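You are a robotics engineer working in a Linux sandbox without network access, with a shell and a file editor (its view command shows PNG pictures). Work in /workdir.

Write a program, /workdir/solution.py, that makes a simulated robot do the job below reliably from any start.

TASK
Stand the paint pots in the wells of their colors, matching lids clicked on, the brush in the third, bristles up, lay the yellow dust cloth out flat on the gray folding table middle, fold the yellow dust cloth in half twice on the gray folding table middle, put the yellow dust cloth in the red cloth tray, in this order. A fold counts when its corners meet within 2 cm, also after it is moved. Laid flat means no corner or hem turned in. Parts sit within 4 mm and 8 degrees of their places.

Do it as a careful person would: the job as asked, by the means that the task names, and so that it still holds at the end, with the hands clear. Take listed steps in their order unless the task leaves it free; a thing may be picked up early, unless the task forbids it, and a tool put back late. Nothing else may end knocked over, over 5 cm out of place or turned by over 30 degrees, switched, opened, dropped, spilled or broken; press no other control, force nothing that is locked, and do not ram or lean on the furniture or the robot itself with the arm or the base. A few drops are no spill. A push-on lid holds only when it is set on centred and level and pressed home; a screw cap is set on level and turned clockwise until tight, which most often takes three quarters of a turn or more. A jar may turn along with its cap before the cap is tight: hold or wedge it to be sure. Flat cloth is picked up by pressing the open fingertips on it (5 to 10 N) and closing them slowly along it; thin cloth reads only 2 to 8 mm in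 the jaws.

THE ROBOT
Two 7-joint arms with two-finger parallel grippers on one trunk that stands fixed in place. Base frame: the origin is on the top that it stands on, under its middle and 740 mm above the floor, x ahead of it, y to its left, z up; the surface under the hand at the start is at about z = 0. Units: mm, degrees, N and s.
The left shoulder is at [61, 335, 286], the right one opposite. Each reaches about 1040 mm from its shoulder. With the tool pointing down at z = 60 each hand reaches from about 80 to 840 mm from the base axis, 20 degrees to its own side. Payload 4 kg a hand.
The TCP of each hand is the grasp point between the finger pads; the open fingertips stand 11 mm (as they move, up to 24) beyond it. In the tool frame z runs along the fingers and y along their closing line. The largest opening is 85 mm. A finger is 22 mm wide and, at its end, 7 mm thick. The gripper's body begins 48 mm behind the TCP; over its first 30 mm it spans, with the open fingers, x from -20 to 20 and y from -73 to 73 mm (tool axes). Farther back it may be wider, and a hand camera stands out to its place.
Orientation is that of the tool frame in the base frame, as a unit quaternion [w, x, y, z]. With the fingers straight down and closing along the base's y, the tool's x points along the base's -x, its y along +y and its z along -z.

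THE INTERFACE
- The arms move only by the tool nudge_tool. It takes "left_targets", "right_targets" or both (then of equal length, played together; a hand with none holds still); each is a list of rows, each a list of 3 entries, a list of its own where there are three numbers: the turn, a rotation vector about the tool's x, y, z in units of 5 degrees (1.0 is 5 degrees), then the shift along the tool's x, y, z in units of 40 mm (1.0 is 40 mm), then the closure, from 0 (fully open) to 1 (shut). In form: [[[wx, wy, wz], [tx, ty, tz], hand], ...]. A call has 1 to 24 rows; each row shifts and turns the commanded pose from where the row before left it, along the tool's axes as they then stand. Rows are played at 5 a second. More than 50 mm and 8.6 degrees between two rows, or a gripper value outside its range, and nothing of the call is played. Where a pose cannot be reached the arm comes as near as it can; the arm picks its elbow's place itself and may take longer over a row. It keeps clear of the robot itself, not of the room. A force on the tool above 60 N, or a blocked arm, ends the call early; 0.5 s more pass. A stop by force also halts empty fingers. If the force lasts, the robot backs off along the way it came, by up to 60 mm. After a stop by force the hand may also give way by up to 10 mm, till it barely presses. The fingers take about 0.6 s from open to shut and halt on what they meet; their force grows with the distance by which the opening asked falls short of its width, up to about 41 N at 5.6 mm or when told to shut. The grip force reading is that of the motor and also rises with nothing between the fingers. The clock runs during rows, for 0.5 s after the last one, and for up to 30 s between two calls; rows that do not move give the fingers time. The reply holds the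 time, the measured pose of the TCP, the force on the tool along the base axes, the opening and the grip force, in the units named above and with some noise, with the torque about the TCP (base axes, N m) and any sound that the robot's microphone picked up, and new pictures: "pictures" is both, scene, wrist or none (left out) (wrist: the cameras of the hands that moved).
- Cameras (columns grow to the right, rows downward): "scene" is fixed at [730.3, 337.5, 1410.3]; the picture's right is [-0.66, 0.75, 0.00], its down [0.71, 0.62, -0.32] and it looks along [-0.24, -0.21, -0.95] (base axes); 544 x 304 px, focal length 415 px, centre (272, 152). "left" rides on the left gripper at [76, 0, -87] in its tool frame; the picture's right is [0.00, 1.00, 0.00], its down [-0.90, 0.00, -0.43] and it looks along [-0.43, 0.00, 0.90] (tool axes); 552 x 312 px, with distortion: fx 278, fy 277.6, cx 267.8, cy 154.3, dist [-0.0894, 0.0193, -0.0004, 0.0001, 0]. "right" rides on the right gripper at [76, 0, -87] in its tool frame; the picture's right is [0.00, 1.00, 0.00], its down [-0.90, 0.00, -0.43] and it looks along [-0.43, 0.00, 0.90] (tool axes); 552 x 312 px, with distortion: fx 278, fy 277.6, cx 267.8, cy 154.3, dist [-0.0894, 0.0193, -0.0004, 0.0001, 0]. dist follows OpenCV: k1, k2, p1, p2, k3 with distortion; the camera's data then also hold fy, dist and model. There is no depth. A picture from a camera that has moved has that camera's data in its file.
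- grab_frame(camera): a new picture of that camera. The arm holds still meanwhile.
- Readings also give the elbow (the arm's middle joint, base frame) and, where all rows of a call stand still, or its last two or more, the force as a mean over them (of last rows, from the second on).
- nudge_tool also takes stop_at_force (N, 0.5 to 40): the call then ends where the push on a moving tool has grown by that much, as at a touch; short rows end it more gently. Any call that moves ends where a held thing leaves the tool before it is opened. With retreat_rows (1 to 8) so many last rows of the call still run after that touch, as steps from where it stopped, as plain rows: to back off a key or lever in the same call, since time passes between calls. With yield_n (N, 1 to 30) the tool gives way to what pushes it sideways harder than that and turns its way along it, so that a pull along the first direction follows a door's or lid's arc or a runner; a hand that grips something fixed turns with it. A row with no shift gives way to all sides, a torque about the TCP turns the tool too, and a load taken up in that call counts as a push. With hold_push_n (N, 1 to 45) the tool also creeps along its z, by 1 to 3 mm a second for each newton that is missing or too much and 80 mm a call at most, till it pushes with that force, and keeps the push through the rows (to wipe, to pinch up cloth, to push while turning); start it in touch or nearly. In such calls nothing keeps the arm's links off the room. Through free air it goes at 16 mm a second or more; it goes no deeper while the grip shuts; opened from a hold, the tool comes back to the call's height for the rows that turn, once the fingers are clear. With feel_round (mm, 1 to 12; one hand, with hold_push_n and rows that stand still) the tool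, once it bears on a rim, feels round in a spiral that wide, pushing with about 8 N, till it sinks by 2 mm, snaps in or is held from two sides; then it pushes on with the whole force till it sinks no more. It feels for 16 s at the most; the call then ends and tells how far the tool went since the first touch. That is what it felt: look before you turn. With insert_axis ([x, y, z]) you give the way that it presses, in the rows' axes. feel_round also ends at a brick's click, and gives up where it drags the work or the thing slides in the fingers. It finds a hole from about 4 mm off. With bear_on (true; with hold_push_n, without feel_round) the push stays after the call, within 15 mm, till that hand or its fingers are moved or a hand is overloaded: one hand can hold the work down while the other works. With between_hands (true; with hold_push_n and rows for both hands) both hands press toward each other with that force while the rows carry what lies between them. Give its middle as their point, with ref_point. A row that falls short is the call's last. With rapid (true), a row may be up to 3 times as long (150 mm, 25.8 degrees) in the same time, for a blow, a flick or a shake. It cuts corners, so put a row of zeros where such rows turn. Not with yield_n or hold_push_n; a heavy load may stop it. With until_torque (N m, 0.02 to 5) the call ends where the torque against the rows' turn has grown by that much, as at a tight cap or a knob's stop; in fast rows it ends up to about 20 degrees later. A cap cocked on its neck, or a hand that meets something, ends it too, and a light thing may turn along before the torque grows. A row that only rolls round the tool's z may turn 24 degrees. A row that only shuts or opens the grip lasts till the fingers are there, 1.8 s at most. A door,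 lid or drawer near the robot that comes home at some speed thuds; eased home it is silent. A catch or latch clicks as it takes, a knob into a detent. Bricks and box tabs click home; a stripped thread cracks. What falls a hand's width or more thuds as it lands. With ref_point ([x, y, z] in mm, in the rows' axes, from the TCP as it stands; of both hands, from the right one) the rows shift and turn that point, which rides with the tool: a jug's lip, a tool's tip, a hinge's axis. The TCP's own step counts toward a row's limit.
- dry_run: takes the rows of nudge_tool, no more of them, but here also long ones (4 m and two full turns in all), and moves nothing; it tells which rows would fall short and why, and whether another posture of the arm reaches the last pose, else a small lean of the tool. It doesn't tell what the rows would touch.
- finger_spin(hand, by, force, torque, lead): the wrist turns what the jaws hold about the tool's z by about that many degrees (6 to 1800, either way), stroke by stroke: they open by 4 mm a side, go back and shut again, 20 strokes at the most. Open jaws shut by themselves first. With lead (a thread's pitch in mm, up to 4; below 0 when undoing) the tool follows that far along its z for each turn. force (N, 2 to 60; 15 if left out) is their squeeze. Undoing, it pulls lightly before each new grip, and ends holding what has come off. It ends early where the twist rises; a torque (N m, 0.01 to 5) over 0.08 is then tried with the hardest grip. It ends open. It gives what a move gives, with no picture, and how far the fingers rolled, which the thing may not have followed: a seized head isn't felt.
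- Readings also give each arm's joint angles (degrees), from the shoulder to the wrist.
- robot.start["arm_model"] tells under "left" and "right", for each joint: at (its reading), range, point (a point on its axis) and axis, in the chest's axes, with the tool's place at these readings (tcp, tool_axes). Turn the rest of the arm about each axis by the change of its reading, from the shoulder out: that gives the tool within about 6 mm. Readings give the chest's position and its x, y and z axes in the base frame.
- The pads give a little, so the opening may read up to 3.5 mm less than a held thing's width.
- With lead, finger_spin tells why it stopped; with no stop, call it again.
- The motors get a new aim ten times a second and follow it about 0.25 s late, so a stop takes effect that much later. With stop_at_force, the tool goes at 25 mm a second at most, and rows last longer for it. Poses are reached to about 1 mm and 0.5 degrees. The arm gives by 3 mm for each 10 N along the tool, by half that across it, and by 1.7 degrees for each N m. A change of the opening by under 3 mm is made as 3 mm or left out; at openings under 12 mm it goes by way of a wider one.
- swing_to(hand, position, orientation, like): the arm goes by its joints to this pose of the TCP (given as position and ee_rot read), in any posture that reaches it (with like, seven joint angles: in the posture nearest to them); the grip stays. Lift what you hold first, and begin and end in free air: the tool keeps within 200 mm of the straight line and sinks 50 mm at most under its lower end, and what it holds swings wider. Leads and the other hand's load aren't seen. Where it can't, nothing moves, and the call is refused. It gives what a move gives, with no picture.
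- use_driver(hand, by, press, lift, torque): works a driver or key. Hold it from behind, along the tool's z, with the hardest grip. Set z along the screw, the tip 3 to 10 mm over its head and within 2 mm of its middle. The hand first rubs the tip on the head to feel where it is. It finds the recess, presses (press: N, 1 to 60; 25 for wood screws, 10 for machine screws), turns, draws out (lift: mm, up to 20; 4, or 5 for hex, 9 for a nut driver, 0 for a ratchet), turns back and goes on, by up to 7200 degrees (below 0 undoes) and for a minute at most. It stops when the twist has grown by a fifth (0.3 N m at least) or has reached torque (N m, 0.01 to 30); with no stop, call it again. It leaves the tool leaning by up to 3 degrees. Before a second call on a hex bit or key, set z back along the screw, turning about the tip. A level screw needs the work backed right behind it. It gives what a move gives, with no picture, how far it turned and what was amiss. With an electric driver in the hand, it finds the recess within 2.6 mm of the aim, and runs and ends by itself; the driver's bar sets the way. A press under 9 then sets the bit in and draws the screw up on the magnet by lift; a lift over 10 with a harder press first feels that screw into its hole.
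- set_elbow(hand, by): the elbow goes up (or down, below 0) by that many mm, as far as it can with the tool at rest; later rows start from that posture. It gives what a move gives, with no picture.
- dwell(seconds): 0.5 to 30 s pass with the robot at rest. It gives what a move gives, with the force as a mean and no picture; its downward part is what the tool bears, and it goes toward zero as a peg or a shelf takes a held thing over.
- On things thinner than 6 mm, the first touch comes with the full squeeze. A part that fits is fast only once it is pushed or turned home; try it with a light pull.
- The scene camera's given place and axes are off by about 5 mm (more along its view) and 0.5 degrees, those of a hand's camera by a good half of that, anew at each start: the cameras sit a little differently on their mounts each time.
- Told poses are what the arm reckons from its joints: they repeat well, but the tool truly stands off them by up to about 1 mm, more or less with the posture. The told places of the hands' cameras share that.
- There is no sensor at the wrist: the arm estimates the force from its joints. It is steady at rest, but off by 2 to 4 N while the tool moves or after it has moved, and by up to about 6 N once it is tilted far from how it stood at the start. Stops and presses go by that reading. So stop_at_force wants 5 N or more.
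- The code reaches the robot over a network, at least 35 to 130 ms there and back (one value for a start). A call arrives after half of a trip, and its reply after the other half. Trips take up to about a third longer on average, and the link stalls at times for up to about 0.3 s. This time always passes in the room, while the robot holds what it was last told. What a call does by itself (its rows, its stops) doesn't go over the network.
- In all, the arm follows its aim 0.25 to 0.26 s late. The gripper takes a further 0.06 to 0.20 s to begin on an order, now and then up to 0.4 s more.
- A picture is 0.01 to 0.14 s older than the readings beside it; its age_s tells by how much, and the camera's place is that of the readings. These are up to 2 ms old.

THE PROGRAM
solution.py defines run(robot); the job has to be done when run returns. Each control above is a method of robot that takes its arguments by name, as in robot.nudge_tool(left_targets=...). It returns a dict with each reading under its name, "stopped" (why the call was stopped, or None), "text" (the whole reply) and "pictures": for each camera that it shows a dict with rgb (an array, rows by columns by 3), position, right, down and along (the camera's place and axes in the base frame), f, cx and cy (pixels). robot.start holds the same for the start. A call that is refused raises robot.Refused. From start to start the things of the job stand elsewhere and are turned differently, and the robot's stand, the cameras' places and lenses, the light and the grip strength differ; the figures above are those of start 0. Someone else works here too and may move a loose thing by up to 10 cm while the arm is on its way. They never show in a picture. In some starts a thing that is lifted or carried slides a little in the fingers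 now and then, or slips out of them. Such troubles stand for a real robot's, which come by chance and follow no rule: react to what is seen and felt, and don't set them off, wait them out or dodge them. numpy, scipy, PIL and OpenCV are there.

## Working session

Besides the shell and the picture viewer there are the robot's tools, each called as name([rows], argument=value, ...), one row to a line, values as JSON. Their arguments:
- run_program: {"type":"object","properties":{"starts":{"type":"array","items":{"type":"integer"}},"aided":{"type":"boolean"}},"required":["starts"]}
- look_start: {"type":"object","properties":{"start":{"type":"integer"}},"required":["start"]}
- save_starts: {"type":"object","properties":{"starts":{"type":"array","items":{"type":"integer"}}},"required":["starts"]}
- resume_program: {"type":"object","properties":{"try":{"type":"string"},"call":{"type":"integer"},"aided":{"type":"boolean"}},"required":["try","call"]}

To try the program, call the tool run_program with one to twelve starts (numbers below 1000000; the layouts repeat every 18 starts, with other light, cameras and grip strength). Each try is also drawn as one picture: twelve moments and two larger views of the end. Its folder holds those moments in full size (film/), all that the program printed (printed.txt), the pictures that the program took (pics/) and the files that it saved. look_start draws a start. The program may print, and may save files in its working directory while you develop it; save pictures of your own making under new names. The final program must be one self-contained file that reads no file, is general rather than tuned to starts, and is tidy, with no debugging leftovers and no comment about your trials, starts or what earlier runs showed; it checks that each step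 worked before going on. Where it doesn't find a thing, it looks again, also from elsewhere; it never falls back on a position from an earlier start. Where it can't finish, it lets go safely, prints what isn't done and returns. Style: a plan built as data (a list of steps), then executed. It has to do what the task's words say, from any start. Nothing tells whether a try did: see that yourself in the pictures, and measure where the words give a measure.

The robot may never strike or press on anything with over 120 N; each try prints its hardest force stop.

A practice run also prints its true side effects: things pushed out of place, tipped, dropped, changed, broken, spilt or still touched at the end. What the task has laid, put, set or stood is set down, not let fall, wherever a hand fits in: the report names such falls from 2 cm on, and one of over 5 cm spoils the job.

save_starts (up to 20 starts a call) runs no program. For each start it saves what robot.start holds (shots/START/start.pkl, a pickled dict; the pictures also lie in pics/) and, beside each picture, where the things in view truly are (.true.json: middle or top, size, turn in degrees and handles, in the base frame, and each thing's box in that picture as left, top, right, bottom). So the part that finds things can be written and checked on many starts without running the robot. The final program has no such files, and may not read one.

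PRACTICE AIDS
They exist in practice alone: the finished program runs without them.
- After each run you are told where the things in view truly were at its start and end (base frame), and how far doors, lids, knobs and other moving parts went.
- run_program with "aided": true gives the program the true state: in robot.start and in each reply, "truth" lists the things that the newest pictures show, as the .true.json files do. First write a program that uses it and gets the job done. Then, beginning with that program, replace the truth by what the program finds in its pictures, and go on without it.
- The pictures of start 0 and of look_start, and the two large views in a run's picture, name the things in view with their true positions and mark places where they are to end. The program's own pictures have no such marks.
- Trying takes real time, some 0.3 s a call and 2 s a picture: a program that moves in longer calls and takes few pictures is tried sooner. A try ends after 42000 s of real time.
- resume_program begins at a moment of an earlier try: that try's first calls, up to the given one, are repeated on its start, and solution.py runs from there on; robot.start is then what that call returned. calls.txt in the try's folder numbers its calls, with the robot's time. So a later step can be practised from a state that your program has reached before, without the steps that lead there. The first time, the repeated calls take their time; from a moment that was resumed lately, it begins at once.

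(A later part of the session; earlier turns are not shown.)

```bash
cd /workdir; cat src/f_sheet.py src/i_main.py src/dev.py src/dev2.py src/x13.py
```

```text
# ---------------------------------------------------------------- seeing the cloth

CLOTH = np.array([333.0, 272.0])


def fit_line(points):
    """A point on the line through these points, its direction, and how far they stray from it."""
    dx, dy, x, y = cv2.fitLine(np.float32(points), cv2.DIST_HUBER, 0.7, 0.01, 0.01)[:, 0].astype(float)
    along = np.array([dx, dy]) * np.sign(np.array([dx, dy]) @ (points[-1] - points[0]))
    return np.array([x, y]), along, float(np.std((points - (x, y)) @ across(along)))


def crossing(first, second):
    normal = across(second[1])
    return first[0] + first[1] * ((second[0] - first[0]) @ normal) / (first[1] @ normal + 1e-9)


def is_yellow(colours):
    red, blue = colours[..., 1], colours[..., 2]
    return (blue < -0.52) & (red < 0.6) & (red < -0.45 * blue)


def wings(view, hand):
    """How far a cloth that is pinched across its middle reaches to either side of the jaws: mostly, and at the most."""
    tip, line = tip_of(hand.pose)[:2], unit(axes_of(hand.pose)[:2, 1])
    out, aside, reaches = np.arange(40.0, 190), np.arange(-44.0, 45, 2), []
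    for way in (line, -line):
        places = tip + out[:, None] * way + aside[:, None, None] * across(line)
        colours, seen = view.at(np.dstack([places, np.full(places.shape[:2], 3.0)]))
        cloth = opened(is_yellow(colours) & seen, 1)
        ends = [out[row].max() for row in cloth if row.sum() > 50]
        reaches.append(np.percentile(ends, (50, 92)) if len(ends) > 4 else (math.nan, math.nan))
    return np.array(reaches)


@dataclasses.dataclass(eq=False)
class Corner:
    """A point of the outline that may be one of the cloth's corners."""
    xy: np.ndarray
    sides: tuple                # the headings in which the outline leaves it, anticlockwise and clockwise
    index: int
    trust: float


class Sheet:
    """The cloth as one picture shows it from above: its outline runs anticlockwise, a point to each mm."""

    def __init__(self, view, near, reach=330, z=2.0):
        self.grid, colours, seen = view.plan(z, near, reach, 1.0)
        self.shade = colours[..., 0]
        red, blue = colours[..., 1], colours[..., 2]
        yellow = is_yellow(colours) & seen
        sheen = (blue < -0.27) & (red < -0.5 * blue) & (red > 0) & (self.shade > 0) & seen
        sheen &= closed(yellow, 12) | closed(yellow | opened(sheen & ~yellow, 4), 5)
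        found = blobs(opened(closed(yellow | sheen, 2), 2), 2500)
        if not found:
            raise Trouble("the cloth is not in sight")
        self.mask = ndimage.binary_fill_holes(found[0])
        border = max(cv2.findContours(self.mask.astype(np.uint8), cv2.RETR_EXTERNAL, cv2.CHAIN_APPROX_NONE)[0], key=len)[:, 0]
        self.whole = ndimage.minimum_filter(seen, 9, mode="constant")[border[:, 1], border[:, 0]].mean() > 0.985
        points = ndimage.gaussian_filter1d(self.grid[border[:, 1], border[:, 0]], 1.5, axis=0, mode="wrap")
        points = points[::int(np.sign(cv2.contourArea(np.float32(points), True)))]
        run = np.r_[0, np.cumsum(np.linalg.norm(np.diff(points, axis=0), axis=1))]
        self.outline = np.array([np.interp(np.arange(run[-1]), run, column) for column in points.T]).T
        self.area, self.centre = float(self.mask.sum()), self.grid[self.mask].mean(0)

    def stretch(self, first, last):
        return self.outline.take(np.arange(first, last), 0, mode="wrap")

    def quad(self):
        """The four-sided figure that fits the outline; its first side is a long one."""
        box = rectangle(*box_round(self.outline))[::-1]
        box = np.roll(box, int(apart(box[0], box[1]) < apart(box[1], box[2])), 0)
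        lines = []
        for a, b in zip(box, np.roll(box, -1, 0)):
            along, depth = ((self.outline - a) @ np.c_[unit(b - a), across(unit(b - a))]).T
            mine = (depth < 45) & (along > 14) & (along < apart(a, b) - 14)
            lines.append(fit_line(self.outline[mine][np.argsort(along[mine])]) if mine.sum() > 20 else (a, unit(b - a)))
        return np.array([crossing(lines[i - 1], lines[i]) for i in range(4)])

    def flaws(self, size):
        """How far the outline is from a rectangle of this size, in mm: in length, in width, along its sides, at its corners."""
        quad = self.quad()
        lengths = np.linalg.norm(np.roll(quad, -1, 0) - quad, axis=1)
        sides = np.array([block(a, b, 0, 0) for a, b in zip(quad, np.roll(quad, 1, 0))])
        reach, off = np.linalg.norm(self.outline[:, None] - quad, axis=2), plan_gap(self.outline, sides).min(1)
        return np.r_[abs(lengths.reshape(2, 2) - size).max(0), off[reach.min(1) > 30].max(), max(reach.min(0).max() - 2, off.max())]

    def fits(self, size, *limits):
        return bool(np.all(self.flaws(size) < limits))

    @property
    def folded(self):
        """Whether it is small and square like a cloth that is folded."""
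        return self.area < 0.6 * np.prod(CLOTH) and self.area > 0.88 * np.prod(box_round(self.outline)[2:])

    def roughness(self, region):
        """The steepest changes of shade within a region, in per cent for each mm."""
        slopes = np.hypot(*np.gradient(cv2.GaussianBlur(self.shade, (0, 0), 1.8)))
        return 100 * float(np.percentile(slopes[region], 97)) if region.any() else math.inf

    def inside(self, margin):
        return cv2.distanceTransform(self.mask.astype(np.uint8), cv2.DIST_L2, 3) > margin

    def corners(self):
        """The outline's points that look most like a corner lying flat: sharp, square, straight-sided and smooth."""
        before, after = (np.roll(self.outline, step, 0) - self.outline for step in (14, -14))
        angles = np.degrees(np.arctan2(after[:, 0] * before[:, 1] - after[:, 1] * before[:, 0], (after * before).sum(1))) % 360
        inside, corners = self.inside(4), []
        for i in np.flatnonzero((angles == ndimage.minimum_filter1d(angles, 41, mode="wrap")) & (angles < 135)):
            first, second = fit_line(self.stretch(i - 30, i - 4)), fit_line(self.stretch(i + 5, i + 31))
            angle = 180 - wrap(bearing(second[1]) - bearing(first[1]))
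            blunt = min(apart(crossing(first, second), self.outline[i]), 8.0)
            inward = bearing(second[1] - first[1])
            rough = self.roughness(inside & (np.linalg.norm(self.grid - self.outline[i], axis=2) < 42))
            doubt = ((angle - 90) / 22) ** 2 + (max(0.0, blunt - 2) / 2.5) ** 2 + ((first[2] + second[2]) / 1.2) ** 2 \
                + min(3.0, (rough / 2.5) ** 2)
            corners.append(Corner(self.outline[i] - heading(inward) * min(blunt, 2.5),
                                  (bearing(second[1]), bearing(-first[1])), i, math.exp(-doubt / 2)))
        return sorted(corners, key=lambda corner: -corner.trust)

    def hem_end(self, index, trust, last):
        """A plain point of the outline, to stand in for the first or the last corner of a hem."""
        along = bearing(fit_line(self.stretch(index - 15, index + 16))[1]) + 90 * last
        return Corner(self.outline[index % len(self.outline)], (along, along + 90), index, trust)

    def hems(self):
        """Stretches of the outline that may each be one hem: how likely that is, its two ends, and its true length."""
        corners, round_it, hems = self.corners()[:6], len(self.outline), []
        pairs = list(itertools.permutations(corners, 2))
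        for corner, (length, trust) in itertools.product(corners[:3], ((220, 0.04), (190, 0.02), (160, 0.008))):
            pairs += [(corner, self.hem_end(corner.index + length, trust, True)),
                      (self.hem_end(corner.index - length, trust, False), corner)]
        before, after = (np.roll(self.outline, step, 0) for step in (40, -40))
        chords = (after - before) / np.linalg.norm(after - before, axis=1, keepdims=True)
        dents = ((self.outline - before) * chords[:, ::-1] * [-1, 1]).sum(1)
        for a, b in pairs:
            gap, length = apart(a.xy, b.xy), (b.index - a.index) % round_it
            if gap < 110 or length > 420:
                continue
            side = CLOTH[int(length < 305)]
            dent = max(0.0, dents.take(np.arange(a.index + 25, a.index + length - 25), mode="wrap").max() - 3)
            between = max([0.0] + [corner.trust for corner in corners if 20 < (corner.index - a.index) % round_it < length - 20])
            worth = math.sqrt(max(a.trust, 0.005) * max(b.trust, 0.005)) * min(1.0, length / 200) ** 2 \
                + 0.3 * math.exp(-((gap - side) / 16) ** 2) * (length < gap * 1.04 and a in corners and b in corners)
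            worth *= (1.0 if side == CLOTH[1] else 0.6 * math.exp(-(max(0, length - 345) / 30) ** 2)) \
                / (1 + (dent / 9) ** 2) / (1 + (between / 0.25) ** 2)
            hems.append((worth, a, b, side if min(a.trust, b.trust) > 0.1 and length > 160 else min(side, length)))
        return hems


# ---------------------------------------------------------------- the job

@dataclasses.dataclass
class Step:
    """A step of the job. Where it fails, the job goes on from the step that is named, or else from the next one."""
    words: str
    action: object
    back_to: str = None
    vital: bool = False


def make_plan(scene):
    parts, cloth = PartHandler(scene), ClothWork(scene)
    flat = "lay the cloth out flat"
    return [Step("find the things", scene.survey, "find the things", vital=True),
            *[Step(words, functools.partial(parts.fit_in, name)) for words, name in (
                ("stand the cream pot in its well", "cream pot"), ("stand the green pot in its well", "green pot"),
                ("click the cream lid on", "cream lid"), ("click the green lid on", "green lid"),
                ("stand the brush in the third well", "brush"))],
            Step(flat, cloth.lay_flat, flat, vital=True),
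            Step("fold the cloth in half", cloth.fold_once, flat, vital=True),
            Step("press the crease", cloth.press_crease, flat, vital=True),
            Step("fold the cloth in half again", cloth.fold_again, flat, vital=True),
            Step("put the cloth in the tray", cloth.stow, flat, vital=True)]


def clear_away(body):
    """Lowers whatever the hands still hold, lets go and takes them up out of the way."""
    for hand in body.hands:
        with contextlib.suppress(Trouble, body.robot.Refused):
            if hand.aim[6] < 5 and hand.opening > 0.8:
                body.play(Path(hand).up(min(-1, 20 - tip_of(hand.aim)[2]), speed=25), stop_at_force=8)
            if hand.aim[6] < 40 or tip_of(hand.aim)[2] < SAFE_HEIGHT:
                body.play(Path(hand).grip(max(44, hand.aim[6]), 3).up(max(1, SAFE_HEIGHT - tip_of(hand.aim)[2])))


def execute(plan, body, repeats=7):
    """Goes through the plan; gives the steps that are not done."""
    index, undone = 0, []
    while index < len(plan):
        step = plan[index]
        try:
            step.action()
        except (Trouble, body.robot.Refused) as trouble:
            print(f"{step.words}: {trouble}")
            clear_away(body)
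            if step.back_to and repeats:
                index, repeats = [other.words for other in plan].index(step.back_to), repeats - 1
                continue
            if step.vital:
                return undone + plan[index:]
            undone.append(step)
        index += 1
    return undone


def run(robot):
    body = Body(robot)
    undone = execute(make_plan(Scene(body)), body)
    clear_away(body)
    print("not done: " + "; ".join(step.words for step in undone) if undone else "all done")

# ---------------------------------------------------------------- DEV
import pickle, time, os, sys, traceback
np.set_printoptions(precision=1, suppress=True, linewidth=200)
_play, _swing = Body.play, Body.swing
START = int(os.getcwd().split('start')[-1].split('_')[0]) if 'start' in os.getcwd().split('/')[-1] else -1
def log(*a):
    with open('log.txt', 'a') as f: _print(*a, file=f)
_print = print
def print(*a):
    log('PRINT', *a); _print(*a)
def _state(self, h, want):
    log('    ', h.side[0], ' '.join(f'{v:.1f}' for v in h.pose), '| err', ' '.join(f'{v:.1f}' for v in (h.pose - want)[:4]), '| F', ' '.join(f'{v:.1f}' for v in h.force), '| T', ' '.join(f'{v:.2f}' for v in np.array(self.reply[h.side + '_ft_torque']) @ axes_of(h.pose)), '| q', *np.degrees(h.joints).round().astype(int))
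def _text(self):
    extra = [l for l in self.reply['text'].split('\n') if not l.startswith(('left', 'right', 'chest', 'clock', 'stopped', 'stops so'))]
    if extra: log('     TEXT', extra)
def _who(n=2):
    f, names = sys._getframe(n), []
    while f and len(names) < 3: names.append(f.f_code.co_name); f = f.f_back
    return '<'.join(names)
def _logged(self, path, **o):
    t = time.time(); want = dict(zip(path.hands, path.ends()))
    r = _play(self, path, **o)
    log(f"[{self.reply['clock']:.1f}] {_who()} rows {len(path.rows[path.hands[0]])-1} real {time.time()-t:.0f} {o or ''} {(r or '')[:110]}")
    for h in path.hands: _state(self, h, want[h])
    _text(self)
    return r
def _swung(self, hand, goal):
    t = time.time(); r = _swing(self, hand, goal)
    log(f"[{self.reply['clock']:.1f}] SWING real {time.time()-t:.0f} {r or ''}"); _state(self, hand, goal); _text(self)
    return r
_arrived = Body.arrived
def _elbowed(self, goals):
    q = {h: h.joints.copy() for h in goals}; t = self.reply['clock']; r = _arrived(self, goals)
    if t != self.reply['clock'] or not r: log(f"[{self.reply['clock']:.1f}] ELBOW", '' if r else 'ASTRAY', *[f'{h.side} {np.degrees(q[h]).round()} -> {np.degrees(h.joints).round()}' for h in goals])
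    return r
Body.play, Body.swing, Body.arrived = _logged, _swung, _elbowed
SHOTS = []
class Spy:
    """keeps every picture with the truth beside it"""
    def __init__(self, robot): self.r = robot; self.scene = None; self.tag = ''
    def __getattr__(self, n): return getattr(self.r, n)
    def grab_frame(self, camera):
        r = self.r.grab_frame(camera=camera); T = {t['name']: t for t in r.get('truth', [])}; sc = self.scene
        sh = dict(n=len(SHOTS), tag=self.tag or _who(3), camera=camera, pic=r['pictures'][camera], truth=T, opening={h.side: h.opening for h in sc.body.hands}, poses={h.side: h.pose.copy() for h in sc.body.hands},
                  mount=sc.mount.copy(), gray=sc.gray, pose=sc.hand.pose.copy(), clock=sc.body.reply['clock'])
        SHOTS.append(dict(truth=T, tag=sh['tag'])); self.tag = ''
        with open('shots.pk', 'ab') as f: pickle.dump(sh, f)
        c = T.get('yellow dust cloth')
        log('SHOT', sh['n'], sh['tag'], *(('CLOTH', np.array(c['own_corners']).astype(int).tolist(), 'open', c['lies_open'], 'top', c['top_z']) if c else ()))
        return r
def spied(robot):
    spy = Spy(robot); init = Scene.__init__
    def __init__(self, body): init(self, body); spy.scene = self
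    Scene.__init__ = __init__
    return spy
def last(name):
    return next((s['truth'][name] for s in SHOTS[::-1] if name in s['truth']), None)
class Cap(BaseException): pass
_run, _take = run, Body.take
def _capped(self, reply):
    r = _take(self, reply)
    if reply['clock'] > CAP: raise Cap()
    return r
Body.take = _capped
LAY = {}
def cloth_line(tag):
    c = SHOTS[-1]['truth'].get('yellow dust cloth')
    if not c: return f'{tag} no truth'
    C = np.array(c['own_corners']); d = lambda i, j: int(round(np.linalg.norm(C[i] - C[j])))
    D = {f'{i}{j}': d(i, j) for i, j in ((0, 3), (1, 2), (0, 1), (2, 3), (0, 2), (1, 3))}
    if max(D.values()) < 90:
        ds = f'SPREAD {max(D.values())}'
        if len(LAY.get('order', ())) == 4:
            R = C[LAY['order']]; C = R; ds += f" T{LAY['top']}"
            if 'frame' in LAY: X = ((R[:, :2] - R[1, :2]) @ LAY['frame']).round().astype(int); ds += f' OB,IT,OT-IB {X[[0, 2, 3]].tolist()}'.replace(', ', ',')
    else: ds = ' '.join(f'{k}:{v}' for k, v in D.items() if (v < 70 or min(D.values()) >= 70) and (c['lies_open'] < .8 or k not in ('02', '13')))
    return f"{tag} n{len(SHOTS) - 1} open {c['lies_open']} top {c['top_z']:.0f} z {str(C[:, 2].astype(int).tolist()).replace(' ', '')} {ds}"
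def watch(cls, name, shoot=None, show=None, before=None):
    f = getattr(cls, name)
    def g(self, *a, **k):
        if before: before(self, *a)
        r = f(self, *a, **k)
        cams = shoot(self, *a) if shoot else ()
        for cam in cams:
            self.body.robot.tag = name; self.body.robot.grab_frame(camera=cam)
        log('EV', round(self.body.reply['clock']), name, show(self, r, *a) if show else '', cloth_line('|') if cams or name == 'see' else '')
        return r
    setattr(cls, name, g)
def _sheet(self, s, *a):
    size = CLOTH if s.area > 60000 or a[0] > 400 else HALF if s.area > 34000 else QUARTER; l = s.flaws(size).round().astype(int); q = s.quad(); L = np.linalg.norm(np.roll(q, -1, 0) - q, axis=1).round().astype(int).tolist()
    return f"{'' if s.whole else 'PART '}{L} w{l[2]} c{l[3]}".replace(', ', ',')
def _at(grips):
    c = last('yellow dust cloth'); C = np.array(c['own_corners'])[:, :2] if c else np.zeros((4, 2))
    return ' '.join(f'{np.argmin(d)}@{d.min():.0f}' for g in grips for d in [np.linalg.norm(C - g.xy, axis=1)])
def _before(self, fl, force, *more):
    h = fl.hold; c = last('yellow dust cloth'); LAY['at'] = _at(h.grips) if isinstance(h, Lay) else ''
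    if not isinstance(h, Lay) and c:
        C = np.array(c['own_corners'])[:, :2]; k = fl.part(0)[0]; u = heading(fl.course - (k[5, 3] - k[0, 3])); back = [i for i in range(4) if (C[i] - C.mean(0)) @ u < 0]
        if force < 12: LAY['top'] = back
        else:
            top = LAY['top']; LAY['order'] = [i for t, b in ((1, 0), (0, 0), (0, 1), (1, 1)) for i in range(4) if (i in top) == t and (i in back) == b]
            u = heading(fl.course); toward = unit(tip_of(fl.part(0)[1][-1])[:2] - tip_of(k[-1])[:2]); LAY['frame'] = np.c_[u, toward]
_both = lambda s, fl, *a: [h.side for h in fl.keys]
_open = lambda s, r, fl, *a: str([h.opening for h in fl.keys])
watch(ClothWork, 'see', show=_sheet)
watch(ClothHandler, 'pinch', lambda s, fl, f: _both(s, fl) if isinstance(fl.hold, Lay) else (), before=_before, show=lambda s, r, fl, f: f'{"" if isinstance(fl.hold, Lay) else "F1 " if f < 12 else "F2 "}{r} {"".join(h.side[0] for h in fl.keys)} o{fl.hold.grips[0].opening:.0f} {LAY["at"]} span {fl.hold.span:.0f} cost {fl.cost:.0f} at {fl.shape.mean(0).round().astype(int)} c{fl.course:.0f}')
watch(ClothWork, 'wings', show=lambda s, r, fl: str(r.round().tolist()).replace('.0', '').replace(' ', '') + cloth_line(' |'))
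watch(ClothHandler, 'glide', lambda s, fl: _both(s, fl)[:1], show=_open)
watch(ClothHandler, 'put_back')
watch(ClothWork, 'press_side')
watch(ClothWork, 'smooth_corners')
watch(ClothHandler, 'drag', before=lambda *a: LAY.pop('frame', 0))
_out = Body.play_out
def _outed(self, path):
    r = _out(self, path); who = _who(2)
    if who.startswith('stow'):
        for h in path.hands: self.robot.tag = 'in ' + who.split('<')[0]; self.robot.grab_frame(camera=h.side)
        log('EV', who.split('<')[0], [h.opening for h in path.hands], 'LEFT' if r else '', cloth_line('|'))
    elif r: log('EV left the tool', who)
    return r
Body.play_out = _outed
def run(robot):
    vary(LIST.index(START) if START in LIST else 0)
    try: _run(spied(robot))
    except Cap: log('EV CAP'); _print('CAP')
    except Exception: log('CRASH', traceback.format_exc()); _print('CRASH')
LIST = [55, 56, 68, 71, 72, 73, 74, 75, 76, 79, 80, 88]
CAP = 800
def vary(V):
    pass
```

```bash
cd /workdir; cat src/b_plan.py
```

```text
# ---------------------------------------------------------------- rehearsing a motion

FORBIDDEN = 100.0               # the cost from which a way is not gone
SAFE_HEIGHT = 130.0             # fingertips this high pass over all that stands on the table
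SWING_HEIGHT = 180.0            # and from this height they do so in a swing, which may sink

# Balls that cover the hand, in the tool's axes: x, y when shut, y gained for each mm of opening, z, radius.
FINGER_BALLS = np.array([(x, s * y, s * 0.5, z, r) for s in (-1, 1) for x, y, z, r in (
    (-6, 3, -5, 5), (6, 3, -5, 5), (-5, 5, -18, 7), (5, 5, -18, 7), (0, 9, -32, 11), (0, 16, -48, 15))])
PALM_BALLS = np.array([(0, -41, -0.14, -68, 22), (0, 41, 0.14, -68, 22), (0, 0, 0, -75, 28), (0, 0, 0, -115, 44),
                       (0, 0, 0, -160, 46), (0, 0, 0, -210, 46), (0, 0, 0, -260, 48), (0, 0, 0, -310, 54),
                       (78, 0, 0, -97, 33), (45, 0, 0, -120, 30)])
HAND_BALLS = np.vstack([FINGER_BALLS, PALM_BALLS])
COLUMN_HEIGHTS = np.arange(30.0, 300, 50)
BALL_RADII = np.r_[HAND_BALLS[:, 4], [48.0] * 4, [54.0] * 6, [52.0] * len(COLUMN_HEIGHTS)]
OUTER = slice(0, len(HAND_BALLS))
COARSE = np.r_[4, 10, len(FINGER_BALLS):len(BALL_RADII)]
COARSE_RADII = BALL_RADII[COARSE] + np.r_[18, 18, [0] * (len(COARSE) - 2)]
DRIFT_RADII = COARSE_RADII + 16 * (COARSE >= len(HAND_BALLS))       # an elbow's place is less sure than a hand's
# The robot's own middle: its foot, the plate on it, the mast and the head.
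TRUNK_BALLS = np.array([(0, 0, 15, 54), (45, 0, 98, 36), (0, 0, 98, 40), (-50, 0, 98, 40), (-100, 0, 98, 45)]
                       + [(-0.27 * z, 0, 100 + z, 32) for z in range(40, 800, 45)] + [(-220, 0, 950, 130)], float)


def hand_balls(poses):
    opening = poses[..., 6, None]
    z = HAND_BALLS[:, 3] + (np.arange(len(HAND_BALLS)) < len(FINGER_BALLS)) * tip_reach(opening)
    local = np.stack([HAND_BALLS[:, 0] + 0 * z, HAND_BALLS[:, 1] + HAND_BALLS[:, 2] * opening, z], -1)
    return poses[..., None, :3] + local @ np.swapaxes(axes_of(poses), -1, -2)


def arm_balls(model, poses, points):
    shoulder, elbow, wrist = (points[..., i, None, :] for i in (1, 3, 5))
    column = np.c_[np.tile(model.foot[:2], (len(COLUMN_HEIGHTS), 1)), COLUMN_HEIGHTS]
    return np.concatenate([hand_balls(poses),
                           wrist + (elbow - wrist) * np.linspace(0.2, 0.8, 4)[:, None],
                           elbow + (shoulder - elbow) * np.linspace(0, 0.85, 6)[:, None],
                           np.broadcast_to(column, poses.shape[:-1] + column.shape)], -2)


def subdivided(rows, parts):
    """Rows along the second axis, with each step between them cut into so many parts."""
    steps = [rows[:, :-1] + np.diff(rows, axis=1) * i / parts for i in range(1, parts + 1)]
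    return np.concatenate([rows[:, :1], np.stack(steps, 2).reshape(len(rows), -1, *rows.shape[2:])], 1)


def gap_between(a, a_radii, b, b_radii):
    """The least gap between two sets of balls, over all leading axes."""
    square = (a ** 2).sum(-1)[..., :, None] + (b ** 2).sum(-1)[..., None, :] - 2 * a @ np.swapaxes(b, -1, -2)
    return (np.sqrt(np.maximum(square, 0)) - a_radii[:, None] - b_radii).min((-1, -2))


def block(a, b, radius, height):
    """Something that stands on the table: a line in the plane, a radius round it, and its height."""
    return np.array([a[0], a[1], b[0], b[1], radius, height], float)


def table_top(left_edge):
    return block((-1e4, left_edge - 1e5), (1e4, left_edge - 1e5), 1e5, 0)


def plan_gap(xy, blocks):
    """How far each point lies from each block's outline, seen from above."""
    start, line = blocks[:, :2], blocks[:, 2:4] - blocks[:, :2]
    offset = np.asarray(xy)[..., None, :2] - start
    along = np.clip((offset * line).sum(-1) / np.maximum((line ** 2).sum(-1), 1e-9), 0, 1)
    return np.linalg.norm(offset - along[..., None] * line, axis=-1) - blocks[:, 4]


def block_gap(balls, radii, blocks):
    if not len(blocks):
        return np.full(balls.shape[:-2], 1e3)
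    blocks = np.array(blocks)
    side, above = plan_gap(balls, blocks), balls[..., 2, None] - blocks[:, 5]
    gap = np.hypot(np.maximum(side, 0), np.maximum(above, 0)) + np.minimum(np.maximum(side, above), 0)
    return (gap - radii[:, None]).min((-1, -2))


def squeeze(margin, hard, easy):
    """A cost that is nothing with an easy margin, 1 at the hard limit and forbidding beyond it."""
    short = np.maximum(easy - margin, 0) / (easy - hard)
    return np.where(margin < hard, FORBIDDEN * short, short ** 2)


def tightest(margins, hard, easy, leaving=False):
    """The cost of the least margin along the second axis. A way may leave a place that is too tight."""
    return squeeze(margins.min(1) + leaving * np.maximum(hard + 3 - margins[:, 0], 0), hard, easy)


LEANS = np.array([[(x, y) for y in range(-40, 41, 8)] for x in range(-32, 33, 8)], float)


def lean_strains(hand, tips, leans):
    """How hard it comes to the arm to have its fingertips at each place with each of that place's leans."""
    angle = np.radians(np.linalg.norm(leans, axis=-1, keepdims=True))
    back = np.concatenate([-np.radians(leans) * np.sinc(angle / np.pi), np.cos(angle)], -1)
    arm = tips[:, None, None] + back * (WRIST_TO_TCP + 24) - hand.model.shoulder
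    span, aside = np.linalg.norm(arm, axis=-1), np.linalg.norm(arm[..., :2], axis=-1)
    trunk = gap_between(tips[:, None, None, None] + back[..., None, :] * np.array([[110.0], [220.0], [330.0]]),
                        np.full(3, 52.0), TRUNK_BALLS[:9, :3], TRUNK_BALLS[:9, 3])
    return sum((np.maximum(short, 0) / scale) ** 2 for short, scale in (
        (280 - span, 14), (span - 695, 14), (190 - aside, 40), (35 - trunk, 12), (angle[..., 0] - 0.72, 0.03)))


def easy_leans(tips, wishes):
    """For each hand and place of its fingertips, a lean near the wished one that keeps the arm at ease.

    Hands that are near each other splay apart, and lean alike along the line between them."""
    first, last = (tips[hand][:, :2] for hand in (list(tips)[0], list(tips)[-1]))
    span = np.linalg.norm(last - first, axis=1)[:, None, None, None]
    line = np.where(span > 1, (last - first)[:, None, None] / np.maximum(span, 1), [1.0, 0.0])
    grid = LEANS[..., :1] * line + LEANS[..., 1:] * line[..., ::-1] * [-1, 1]
    costs, splays = {}, {}
    for hand, side in zip(tips, (1, -1)):
        splays[hand] = line * side * np.clip((160 - span) / 6, 0, 12) * (span > 1)
        costs[hand] = lean_strains(hand, tips[hand], grid + splays[hand]) \
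            + ((grid - wishes[:, None, None]) ** 2).sum(-1) / 15 ** 2
    shared = sum(cost.min(2, keepdims=True) for cost in costs.values())
    leans = {}
    for hand, cost in costs.items():
        cost = np.where(span[..., 0] < 200, cost - cost.min(2, keepdims=True) + shared, cost)
        weight = np.exp(-4 * (cost - cost.min((1, 2), keepdims=True)))[..., None]
        leans[hand] = (weight * grid).sum((1, 2)) / weight.sum((1, 2)) + splays[hand][:, 0, 0]
    return leans


class Rehearsal:
    """Ways that one hand might go, each a list of key poses, tried on the arm's model."""

    def __init__(self, hand, ways, blocks, steps=3, from_here=False):
        self.ways = np.array(ways)
        model, poses = hand.model, subdivided(self.ways, steps)
        q = np.tile(hand.joints, (len(ways), 1)) if from_here else model.upright(poses[:, 0])
        joints, points, misses = [], [], []
        for i in range(poses.shape[1]):
            q, at, miss = model.follow(q, poses[:, i], 6)
            joints.append(q), points.append(at), misses.append(miss)
        joints, points = np.degrees(np.stack(joints, 1)), np.stack(points, 1)
        self.swivel = swivel(points)
        balls = arm_balls(model, *[subdivided(rows, 4 if from_here else 1) for rows in (poses, points)])
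        self.balls, hand_only = balls[:, :, COARSE], (balls[:, :, OUTER], BALL_RADII[OUTER])
        self.trunk_gap = gap_between(self.balls, DRIFT_RADII, TRUNK_BALLS[:, :3], TRUNK_BALLS[:, 3])
        own, palm = len(BALL_RADII) - len(COLUMN_HEIGHTS) - 1, len(FINGER_BALLS)
        cost = functools.partial(tightest, leaving=from_here)
        self.parts = {
            "reach": squeeze(-np.max(misses, 0), -6.0, -2.0),
            "joints": cost(np.minimum(joints - model.limits[:, 0], model.limits[:, 1] - joints),
                           np.array([8, 8, 8, 2.5, 8, 3, 7]), np.array([40, 30, 60, 14, 50, 15, 35])).sum(1),
            "posture": (np.minimum(joints[:, int(from_here):, 1].min(1), 0) / 16) ** 2 + (self.swivel.max(1) / 40) ** 2,
            "trunk": cost(self.trunk_gap, 8, 35),
            "column": cost(gap_between(*hand_only, balls[:, :, own:], BALL_RADII[own:]), 15, 45),
            "things": 3 * cost(block_gap(*hand_only, blocks[1:]), 1.5, 14),
            "table": cost(block_gap(balls[:, :, palm:own], BALL_RADII[palm:own], blocks[:1]), 6, 20)}
        self.cost = sum(self.parts.values())

    def clear_of(self, balls):
        return tightest(gap_between(self.balls, COARSE_RADII, balls, COARSE_RADII), 10, 45)


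class Body:
    """The robot's controls."""

    def __init__(self, robot):
        self.robot = robot
        self.left, self.right = self.hands = [Hand(side, robot.start) for side in ("left", "right")]
        self.reply = robot.start
        self.heard, self.row_reached = "", 0
        self.table = table_top(1e4)
        self.things = lambda: []

    def blocks(self):
        """The table's top and then all that stands on it."""
        return [self.table] + self.things()

    def other(self, hand):
        return self.right if hand is self.left else self.left

    def take(self, reply):
        self.reply = reply
        self.heard += reply["text"]
        for hand in self.hands:
            hand.read(reply)
        return reply["stopped"]

    @staticmethod
    def row(a, b):
        axes = axes_of(a)
        spin = Rotation.from_matrix(axes.T @ axes_of(b)).as_rotvec(degrees=True) / 5
        return [spin.tolist(), (axes.T @ (b[:3] - a[:3]) / 40).tolist(), float(np.clip(1 - b[6] / FULL_OPEN, 0, 1))]

    def rows_at_ease(self, path, first):
        """How many rows of a path, from this one on, can be played before an elbow has drifted far, or near the trunk."""
        count = 24
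        for hand in path.hands:
            rows = np.array(path.rows[hand][first:first + 25])
            if len(rows) > 2 and rows_between(rows.min(0), rows.max(0)) > 1.2:
                trial = Rehearsal(hand, [rows[::2]], [self.table], 1, True)
                astray = (trial.swivel[0] > 50) | (trial.swivel[0] > 14) & (trial.trunk_gap[0, ::4] < 18)
                count = min([count, *2 * np.flatnonzero(astray) - 2])
        return count

    def play(self, path, **options):
        """Plays a path; tells why it stopped early, or None."""
        first, count = 0, len(path.rows[path.hands[0]]) - 1
        while first < count:
            length = 24 if options else self.rows_at_ease(path, first)
            if length < 3:
                self.raise_elbows(path.hands, 9)
                length = max(3, self.rows_at_ease(path, first))
            rows = {hand: path.rows[hand][first:first + length + 1] for hand in path.hands}
            targets = {hand.side + "_targets": [self.row(a, b) for a, b in zip(poses, poses[1:])]
                       for hand, poses in rows.items()}
            stopped = self.take(self.robot.nudge_tool(**targets, **options))
            for hand, poses in rows.items():
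                hand.aim = poses[-1]
                if stopped or "hold_push_n" in options or rows_between(hand.aim, hand.pose, 1.6, 1.0) > 1:
                    down = axes_of(hand.pose)[:, 2]
                    load = -float(hand.force @ down)
                    hand.aim = moved(hand.pose, opening=hand.aim[6])
                    hand.aim[:3] += down * GIVE * (load if load > 4 and not stopped else 0)
            if stopped:
                row = re.search(r"row (\d+)", stopped)
                self.row_reached = min(count, first + (int(row.group(1)) if row else length))
                return stopped
            first += length
        return None

    def play_out(self, path):
        """Plays a path to its end, also where the cloth leaves a hand on the way; tells whether it did leave."""
        stopped, left = self.play(path), False
        while stopped:
            if "left the tool" not in stopped:
                raise Trouble(f"the way is barred: {stopped}")
            rest = [path.rows[hand][self.row_reached:] for hand in path.hands]
            path, left = Path(*path.hands).through(rest, 130), True
            stopped = self.play(path)
        return left

    def rate(self, ways):
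        """The cost of each way. Both hands go the ways of the same number together; a hand with none rests."""
        trials = [Rehearsal(hand, ways.get(hand, [[self.rest_pose(hand)]]), self.blocks()) for hand in self.hands]
        return trials[0].cost + trials[1].cost + 2 * trials[0].clear_of(trials[1].balls)

    def polish(self, ways, stiffness, rounds=5, count=36):
        """Searches at random for leans that make these ways easier; the fingertips keep their places.

        For each key, the stiffness is the cost of ten degrees; the first key keeps its lean. Gives the cost and the ways."""
        random = np.random.default_rng(0)
        tips = {hand: np.array([np.r_[tip_of(p), p[3:]] for p in way]) for hand, way in ways.items()}
        places = np.linspace(0, 4, len(stiffness))[:, None]
        blend = np.maximum(0, 1 - abs(places - np.arange(1, 5)))
        blend[1:, 0] = np.maximum(blend[1:, 0], places[1:, 0] < 1)
        best, spread = np.zeros((len(ways), 4, 2)), 9.0
        for _ in range(rounds):
            shape = (count,) + best.shape
            draws = best + spread * (random.normal(size=shape) * 0.6 + random.normal(size=(count, 1, 4, 2)) * 0.7) \
                * (random.random((count, 1, 4, 1)) < 0.7)
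            draws[0] = best
            offsets = np.zeros((count, len(ways), len(stiffness), 7))
            offsets[..., 4:6] = blend @ draws
            tried = {hand: by_tips(keys + offsets[:, i]) for i, (hand, keys) in enumerate(tips.items())}
            costs = self.rate(tried) + ((offsets / 10) ** 2).sum((1, 3)) @ stiffness
            i = np.argmin(costs)
            best, spread = draws[i], spread * (0.9 if costs[i] > FORBIDDEN else 0.6)
        return float(costs[i]), {hand: keys[i] for hand, keys in tried.items()}

    def swing(self, hand, goal):
        """Goes by the joints to this pose, with the elbow up; tells what hindered it, or None."""
        if tip_of(hand.aim)[2] < SWING_HEIGHT - 10:
            self.play(Path(hand).up(SWING_HEIGHT - tip_of(hand.aim)[2]))
        x, y, z, w = Rotation.from_matrix(axes_of(goal)).as_quat()
        like = np.degrees(hand.model.upright(goal[None])[0])
        try:
            stopped = self.take(self.robot.swing_to(hand=hand.side, position=goal[:3].tolist(),
                                                    orientation=[w, x, y, z], like=like.tolist()))
        except self.robot.Refused as refusal:
            return str(refusal)
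        hand.aim = moved(hand.pose, opening=hand.aim[6])
        return stopped

    def rest_pose(self, hand):
        return pose((410, 450) if hand is self.left else (420, -350), 260, 5, opening=hand.aim[6])

    def routes(self, hand, goal):
        """Ways of five keys from where the hand is to the goal: at once, early or late, over the top or by the side."""
        start, rest = hand.aim, self.rest_pose(hand)
        quarters = [start + (goal - start) * i / 4 for i in range(5)]
        bow = np.outer([0, 0.8, 1, 0.8, 0], np.eye(7)[2] * 90)
        out = np.outer([0, 0.8, 1, 0.8, 0], np.r_[heading(hand.outward(quarters[2])) * 110, np.zeros(5)])
        rest[3] = quarters[2][3]
        ways = np.array([quarters, quarters + bow, quarters + out, quarters + out + bow,
                         [start, quarters[2], goal, goal, goal], [start, start, start, quarters[2], goal],
                         [start, rest, rest, rest, goal], [start, rest, goal, goal, goal]])
        lengths = [sum(rows_between(a, b) for a, b in zip(way, way[1:])) for way in ways]
        return ways, np.array(lengths) / 25 + [0, 0.1, 0.1, 0.2, 0.3, 0.3, 0.3, 0.3]

    def best_route(self, goals):
        """The best routes of the left and the right hand to their goals, and their cost."""
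        routes = [self.routes(hand, goals[hand]) for hand in self.hands]
        trials = [Rehearsal(hand, ways, self.blocks(), from_here=True) for hand, (ways, _) in zip(self.hands, routes)]
        left, right = (trial.cost + extra for trial, (_, extra) in zip(trials, routes))
        gaps = gap_between(trials[0].balls[:, :, None], COARSE_RADII, trials[1].balls.swapaxes(0, 1), COARSE_RADII)
        total = left[:, None] + right + 2 * tightest(gaps, 8, 45, True)
        i, j = np.unravel_index(np.argmin(total), total.shape)
        return (routes[0][0][i], routes[1][0][j]), float(total[i, j])

    def route(self, goals):
        """The best routes to the goals, and their cost; a hand with no goal gives way if it must."""
        ways, cost = self.best_route({hand: goals.get(hand, hand.aim) for hand in self.hands})
        if len(goals) == 1 and cost > 2:
            aside = self.best_route({hand: goals.get(hand, self.rest_pose(hand)) for hand in self.hands})
            ways, cost = min((ways, cost), (aside[0], aside[1] + 0.5), key=lambda choice: choice[1])
        return ways, cost

    def go(self, ways):
        moving = {hand: way for hand, way in zip(self.hands, ways) if np.ptp(way, axis=0).max() > 1e-6}
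        return self.play(Path(*moving).through(moving.values())) if moving else None

    def draw_near(self, goals):
        """Goes a part of the way and sets the elbows right there, since they drift on long ways; tells whether it could."""
        for shares in ((1, 0.7), (0.7, 1), (0.7, 0.7), (1, 0), (0, 1), (0.4, 0.4)):
            ways, cost = self.best_route({hand: hand.aim + (goals.get(hand, hand.aim) - hand.aim) * share
                                          for hand, share in zip(self.hands, shares)})
            if cost < 8:
                stopped = self.go(ways)
                self.raise_elbows(self.hands, 9)
                return not stopped
        return False

    def travel(self, goals):
        """Takes the hands through free air to these poses."""
        low = [hand for hand in goals if tip_of(hand.aim)[2] < SAFE_HEIGHT - 25
               and np.linalg.norm((hand.aim - goals[hand])[:3]) > 45]
        if low:
            self.play(Path(*low).to(*[moved(hand.aim, dz=SAFE_HEIGHT - tip_of(hand.aim)[2]) for hand in low]))
        self.raise_elbows(goals, 28)
        ways, cost = self.route(goals)
        if cost >= FORBIDDEN and self.draw_near(goals):
            ways, cost = self.route(goals)
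        stopped = self.go(ways) if cost < FORBIDDEN else self.swing_round(goals)
        if not stopped and not self.arrived(goals):
            stopped = self.swing_round(goals) or (None if self.arrived(goals) else "an arm fell short")
        if stopped:
            raise Trouble(f"the way is barred: {stopped}")

    def raise_elbows(self, hands, drift):
        """Brings back up the elbows that have swung sideways by more than so many degrees."""
        for hand in hands:
            if hand.swivel > drift:
                with contextlib.suppress(self.robot.Refused):
                    self.take(self.robot.set_elbow(hand=hand.side, by=150))

    def arrived(self, goals):
        """Whether the hands are at their goals, with the arms at ease."""
        self.raise_elbows(goals, 13)
        return all(rows_between(hand.pose, goal, 12, 5) < 1 and hand.swivel < 40 for hand, goal in goals.items())

    def swing_round(self, goals):
        """Reaches the goals by the joints and by way of the rest poses, where no straight route serves."""
        for hand in sorted(self.hands, key=lambda hand: -hand.sign * hand.aim[1]):
            if rows_between(hand.aim, self.rest_pose(hand)) > 0.5 or hand.swivel > 25:
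                self.swing(hand, self.rest_pose(hand))
        ways, cost = self.best_route({hand: goals.get(hand, hand.aim) for hand in self.hands})
        if cost < FORBIDDEN:
            return self.go(ways)
        for hand, goal in goals.items():
            stopped = self.swing(hand, moved(goal, dz=max(0.0, SWING_HEIGHT - tip_of(goal)[2])))
            if stopped:
                return stopped
        return self.play(Path(*goals).to(*goals.values()))
```

```bash
cd /workdir; cat src/a_core.py
```

```text
import contextlib
import dataclasses
import functools
import itertools
import math
import re

import cv2
import numpy as np
from scipy import ndimage, optimize
from scipy.spatial.transform import Rotation

FULL_OPEN = 85.0
CAMERA_TILT = 25.5
CAMERA_PLACE = np.array([76.0, 0.0, -87.0])
WRIST_TO_TCP = 309.5
GIVE = 0.3                      # mm that the arm gives along the tool for each newton


class Trouble(Exception):
    """A step cannot go on as planned."""


# ---------------------------------------------------------------- geometry
# A hand's pose is seven numbers: x, y, z of the TCP, the heading of the tool's x (the camera's side),
# the lean of the fingers toward the base's x and y, in degrees, and the opening.

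def unit(v):
    v = np.asarray(v, float)
    return v / max(np.linalg.norm(v), 1e-9)


def apart(a, b):
    return float(np.linalg.norm(np.asarray(a)[:2] - np.asarray(b)[:2]))


def heading(degrees):
    return np.array([math.cos(math.radians(degrees)), math.sin(math.radians(degrees))])


def bearing(v):
    return math.degrees(math.atan2(v[1], v[0]))


def wrap(degrees, period=360.0):
    return (degrees + period / 2) % period - period / 2


def across(v):
    return np.array([-v[1], v[0]])


def spun(v, degrees):
    """Vectors in the plane, turned anticlockwise."""
    c, s = heading(degrees)
    return np.asarray(v, float) @ np.array([[c, s], [-s, c]])


def pose(xy, z, yaw, lean=(0.0, 0.0), opening=FULL_OPEN):
    return np.array([xy[0], xy[1], z, yaw, lean[0], lean[1], opening], float)


def axes_of(p):
    """The tool's axes, as columns, for one pose or an array of poses."""
    flat = np.radians(np.reshape(p, (-1, 7))[:, 3:6])
    zero = np.zeros(len(flat))
    c, s = np.cos(flat[:, 0]), np.sin(flat[:, 0])
    upright = np.stack([c, s, zero, s, -c, zero, zero, zero, zero - 1], 1).reshape(-1, 3, 3)
    lean = Rotation.from_rotvec(np.c_[flat[:, 2], -flat[:, 1], zero]).as_matrix()
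    return (lean @ upright).reshape(np.shape(p)[:-1] + (3, 3))


def pose_of(position, axes, near_yaw, opening):
    z = axes[:, 2]
    lean = unit(z[:2]) * math.degrees(math.acos(np.clip(-z[2], -1, 1)))
    upright = Rotation.from_rotvec([-lean[1], lean[0], 0.0], degrees=True).as_matrix() @ axes
    return pose(position, position[2], near_yaw + wrap(bearing(upright[:, 0]) - near_yaw), lean, opening)


def moved(p, dxy=(0.0, 0.0), dz=0.0, opening=None):
    p = p + np.array([dxy[0], dxy[1], dz, 0, 0, 0, 0.0])
    if opening is not None:
        p[6] = opening
    return p


def tip_reach(opening):
    """How far the fingertips stand beyond the TCP at this opening."""
    return 24.0 - 0.935 * (56.94 - np.sqrt(57.15 ** 2 - (opening / 2 - 4.9) ** 2))


def tip_pose(xy, z, yaw, lean=(0.0, 0.0), opening=0.0):
    """The pose that puts the middle between the fingertips at this place."""
    return by_tips(pose(xy, z, yaw, lean, opening))


def by_tips(poses):
    """Poses given by the place of the fingertips, as poses of the TCP."""
    poses = np.array(poses)
    poses[..., :3] -= axes_of(poses)[..., 2] * tip_reach(poses[..., 6, None])
    return poses


def tip_of(p):
    return p[:3] + axes_of(p)[:, 2] * tip_reach(p[6])


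def view_pose(xy, height, yaw, tilt=CAMERA_TILT, opening=FULL_OPEN):
    """The pose whose camera looks at this place from this height: straight down at the full tilt."""
    p = pose(np.asarray(xy)[:2] + heading(yaw) * height * math.tan(math.radians(CAMERA_TILT - tilt)),
             height, yaw, heading(yaw) * tilt, opening)
    p[:3] -= axes_of(p) @ CAMERA_PLACE
    return p


def rows_between(a, b, step=45.0, angle=8.0):
    d = b - a
    tilt, lean = math.hypot(d[4], d[5]), max(math.hypot(a[4], a[5]), math.hypot(b[4], b[5]))
    return max(np.linalg.norm(d[:3]) / step, math.hypot(abs(d[3]) + tilt * lean / 120, tilt) / angle)


# ---------------------------------------------------------------- the arms

class Kinematics:
    """An arm's joints, worked for many postures at once."""

    def __init__(self, model, chest, chest_axes, sign):
        frame = np.array(chest_axes, float).T
        self.sign = sign
        self.rest = np.radians(model["at"])
        self.limits = np.array(model["range"], float)
        self.points = np.array(model["point"]) @ frame.T + chest
        self.axes = np.array([unit(a) for a in model["axis"]]) @ frame.T
        self.skews = np.array([np.cross(np.eye(3), a) for a in self.axes])
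        self.tcp = frame @ model["tcp"] + chest
        self.tool = Rotation.from_matrix(frame @ np.array(model["tool_axes"]).T).as_matrix()
        self.foot, self.shoulder = self.points[0], self.points[1]
        self.upper = np.linalg.norm(self.points[3] - self.points[1])
        self.fore = np.linalg.norm(self.points[5] - self.points[3])

    def forward(self, q):
        """For each posture: the TCP, the tool's axes, and each joint's point and axis."""
        rot, shift = np.tile(np.eye(3), (len(q), 1, 1)), np.zeros((len(q), 3))
        points, axes = np.empty((len(q), 7, 3)), np.empty((len(q), 7, 3))
        for i, skew in enumerate(self.skews):
            points[:, i], axes[:, i] = rot @ self.points[i] + shift, rot @ self.axes[i]
            angle = (q[:, i] - self.rest[i])[:, None, None]
            rot = rot @ (np.eye(3) + np.sin(angle) * skew + (1 - np.cos(angle)) * (skew @ skew))
            shift = points[:, i] - rot @ self.points[i]
        return rot @ self.tcp + shift, rot @ self.tool, points, axes

    def follow(self, q, poses, rounds=3):
        """The postures that the least joint motion reaches, their joints' points, and the misses in mm."""
        goal, q = axes_of(poses), q.copy()
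        for left in range(rounds, -1, -1):
            tcp, tool, points, axes = self.forward(q)
            twist = np.cross(tool, goal, axis=1).sum(2) / 2
            miss = np.c_[poses[:, :3] - tcp, 200 * twist]
            size = np.linalg.norm(miss, axis=1)
            if not left or size.max() < 1:
                return q, points, size
            jac = np.concatenate([np.cross(axes, tcp[:, None] - points), 200 * axes], 2)
            miss *= np.minimum(1, 120 / np.maximum(size, 1e-6))[:, None]
            q += (jac @ np.linalg.solve(jac.transpose(0, 2, 1) @ jac + 60 * np.eye(6), miss[..., None]))[..., 0]

    def upright(self, poses):
        """The postures with the elbow up that reach these poses."""
        z = axes_of(poses)[:, :, 2]
        arm = poses[:, :3] - WRIST_TO_TCP * z - self.shoulder
        span = np.clip(np.linalg.norm(arm, axis=1), abs(self.upper - self.fore) + 1, self.upper + self.fore - 1)
        azimuth = np.arctan2(arm[:, 1], arm[:, 0])
        lift = np.arctan2(np.hypot(arm[:, 0], arm[:, 1]), arm[:, 2]) - np.arccos(
            (self.upper ** 2 + span ** 2 - self.fore ** 2) / (2 * self.upper * span))
        bend = np.arccos((span ** 2 - self.upper ** 2 - self.fore ** 2) / (2 * self.upper * self.fore))
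        pitch = np.arctan2(z[:, 0] * np.cos(azimuth) + z[:, 1] * np.sin(azimuth), z[:, 2]) % (2 * np.pi)
        roll = -self.sign * (np.radians(poses[:, 3]) - azimuth)
        q = np.c_[-self.sign * azimuth, lift, 0 * lift, bend, 0 * lift, pitch - lift - bend, roll]
        return self.follow(q, poses, 12)[0]


def swivel(points):
    """How far the elbow has swung out of the upright plane through the shoulder and the wrist, in degrees."""
    upper, reach = points[..., 3, :] - points[..., 1, :], points[..., 5, :] - points[..., 1, :]
    side = np.cross([0, 0, 1.0], reach)
    over = np.cross(reach, side) / np.linalg.norm(reach, axis=-1, keepdims=True)
    return abs(np.degrees(np.arctan2((upper * side).sum(-1), (upper * over).sum(-1))))


class Hand:
    """One arm: its model, its newest readings and the pose that it was last told."""

    def __init__(self, side, start):
        self.side = side
        self.sign = 1 if side == "left" else -1
        self.model = Kinematics(start["arm_model"][side], np.array(start["chest position"]), start["chest axes"],
                                self.sign)
        self.read(start)
        self.aim = moved(self.pose, opening=FULL_OPEN)

    def read(self, reply):
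        def get(name):
            return np.array(reply[f"{self.side}_{name}"], float)

        w, x, y, z = get("ee_rot")
        self.joints = np.radians(get("joint angles"))
        self.swivel = float(swivel(self.model.forward(self.joints[None])[2])[0])
        self.force = get("wrist_force")
        self.opening = float(get("gripper_width"))
        rolled = self.joints.copy()
        rolled[[4, 6]] = 0
        axes = self.model.forward(rolled[None])[3][0]
        yaw = wrap(bearing(axes[5]) - 90) - self.sign * math.degrees(
            self.joints[6] + self.joints[4] * math.cos(self.joints[5]))
        self.pose = pose_of(get("position"), Rotation.from_quat([x, y, z, w]).as_matrix(), yaw, self.opening)

    def outward(self, xy):
        """The heading from the shoulder to this place: the middle of the wrist's range there."""
        return bearing(np.asarray(xy)[:2] - self.model.shoulder[:2])

    def yaws(self, xy, yaw, period=180.0):
        """The headings, whole periods from this one, that lie in the wrist's range at this place."""
        middle = self.outward(xy)
        first = middle + wrap(yaw - middle, period)
        count = int(180 / period) + 1
        return [first + k * period for k in range(-count, count + 1) if abs(first + k * period - middle) < 165]


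class Path:
    """Rows for one hand or both, gathered before they are played."""

    def __init__(self, *hands):
        self.hands = hands
        self.rows = {hand: [hand.aim] for hand in hands}

    def ends(self):
        return [self.rows[hand][-1] for hand in self.hands]

    def to(self, *goals, speed=220.0, rows=1):
        """Straight on to one pose for each hand, at most at this speed in mm/s."""
        count = max([rows] + [math.ceil(rows_between(a, b, speed / 5) - 1e-6) for a, b in zip(self.ends(), goals)])
        for hand, start, goal in zip(self.hands, self.ends(), goals):
            self.rows[hand] += [start + (goal - start) * i / count for i in range(1, count + 1)]
        return self

    def through(self, keys, speed=220.0):
        """On through a list of poses for each hand, without halting at them."""
        keys = np.array([np.vstack([start, way]) for start, way in zip(self.ends(), keys)])
        legs = [max(rows_between(a, b, speed / 5) for a, b in zip(keys[:, i], keys[:, i + 1])) + 1e-6
                for i in range(keys.shape[1] - 1)]
        marks = np.r_[0, np.cumsum(legs)]
        times = np.linspace(0, marks[-1], math.ceil(marks[-1]) + 1)[1:]
        for hand, way in zip(self.hands, keys):
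            self.rows[hand] += list(np.array([np.interp(times, marks, column) for column in way.T]).T)
        return self

    def up(self, dz, **how):
        return self.to(*[moved(p, dz=dz) for p in self.ends()], **how)

    def grip(self, opening, rows=1):
        return self.to(*[moved(p, opening=opening) for p in self.ends()], rows=rows)

    def wait(self, rows):
        return self.to(*self.ends(), rows=rows)
```

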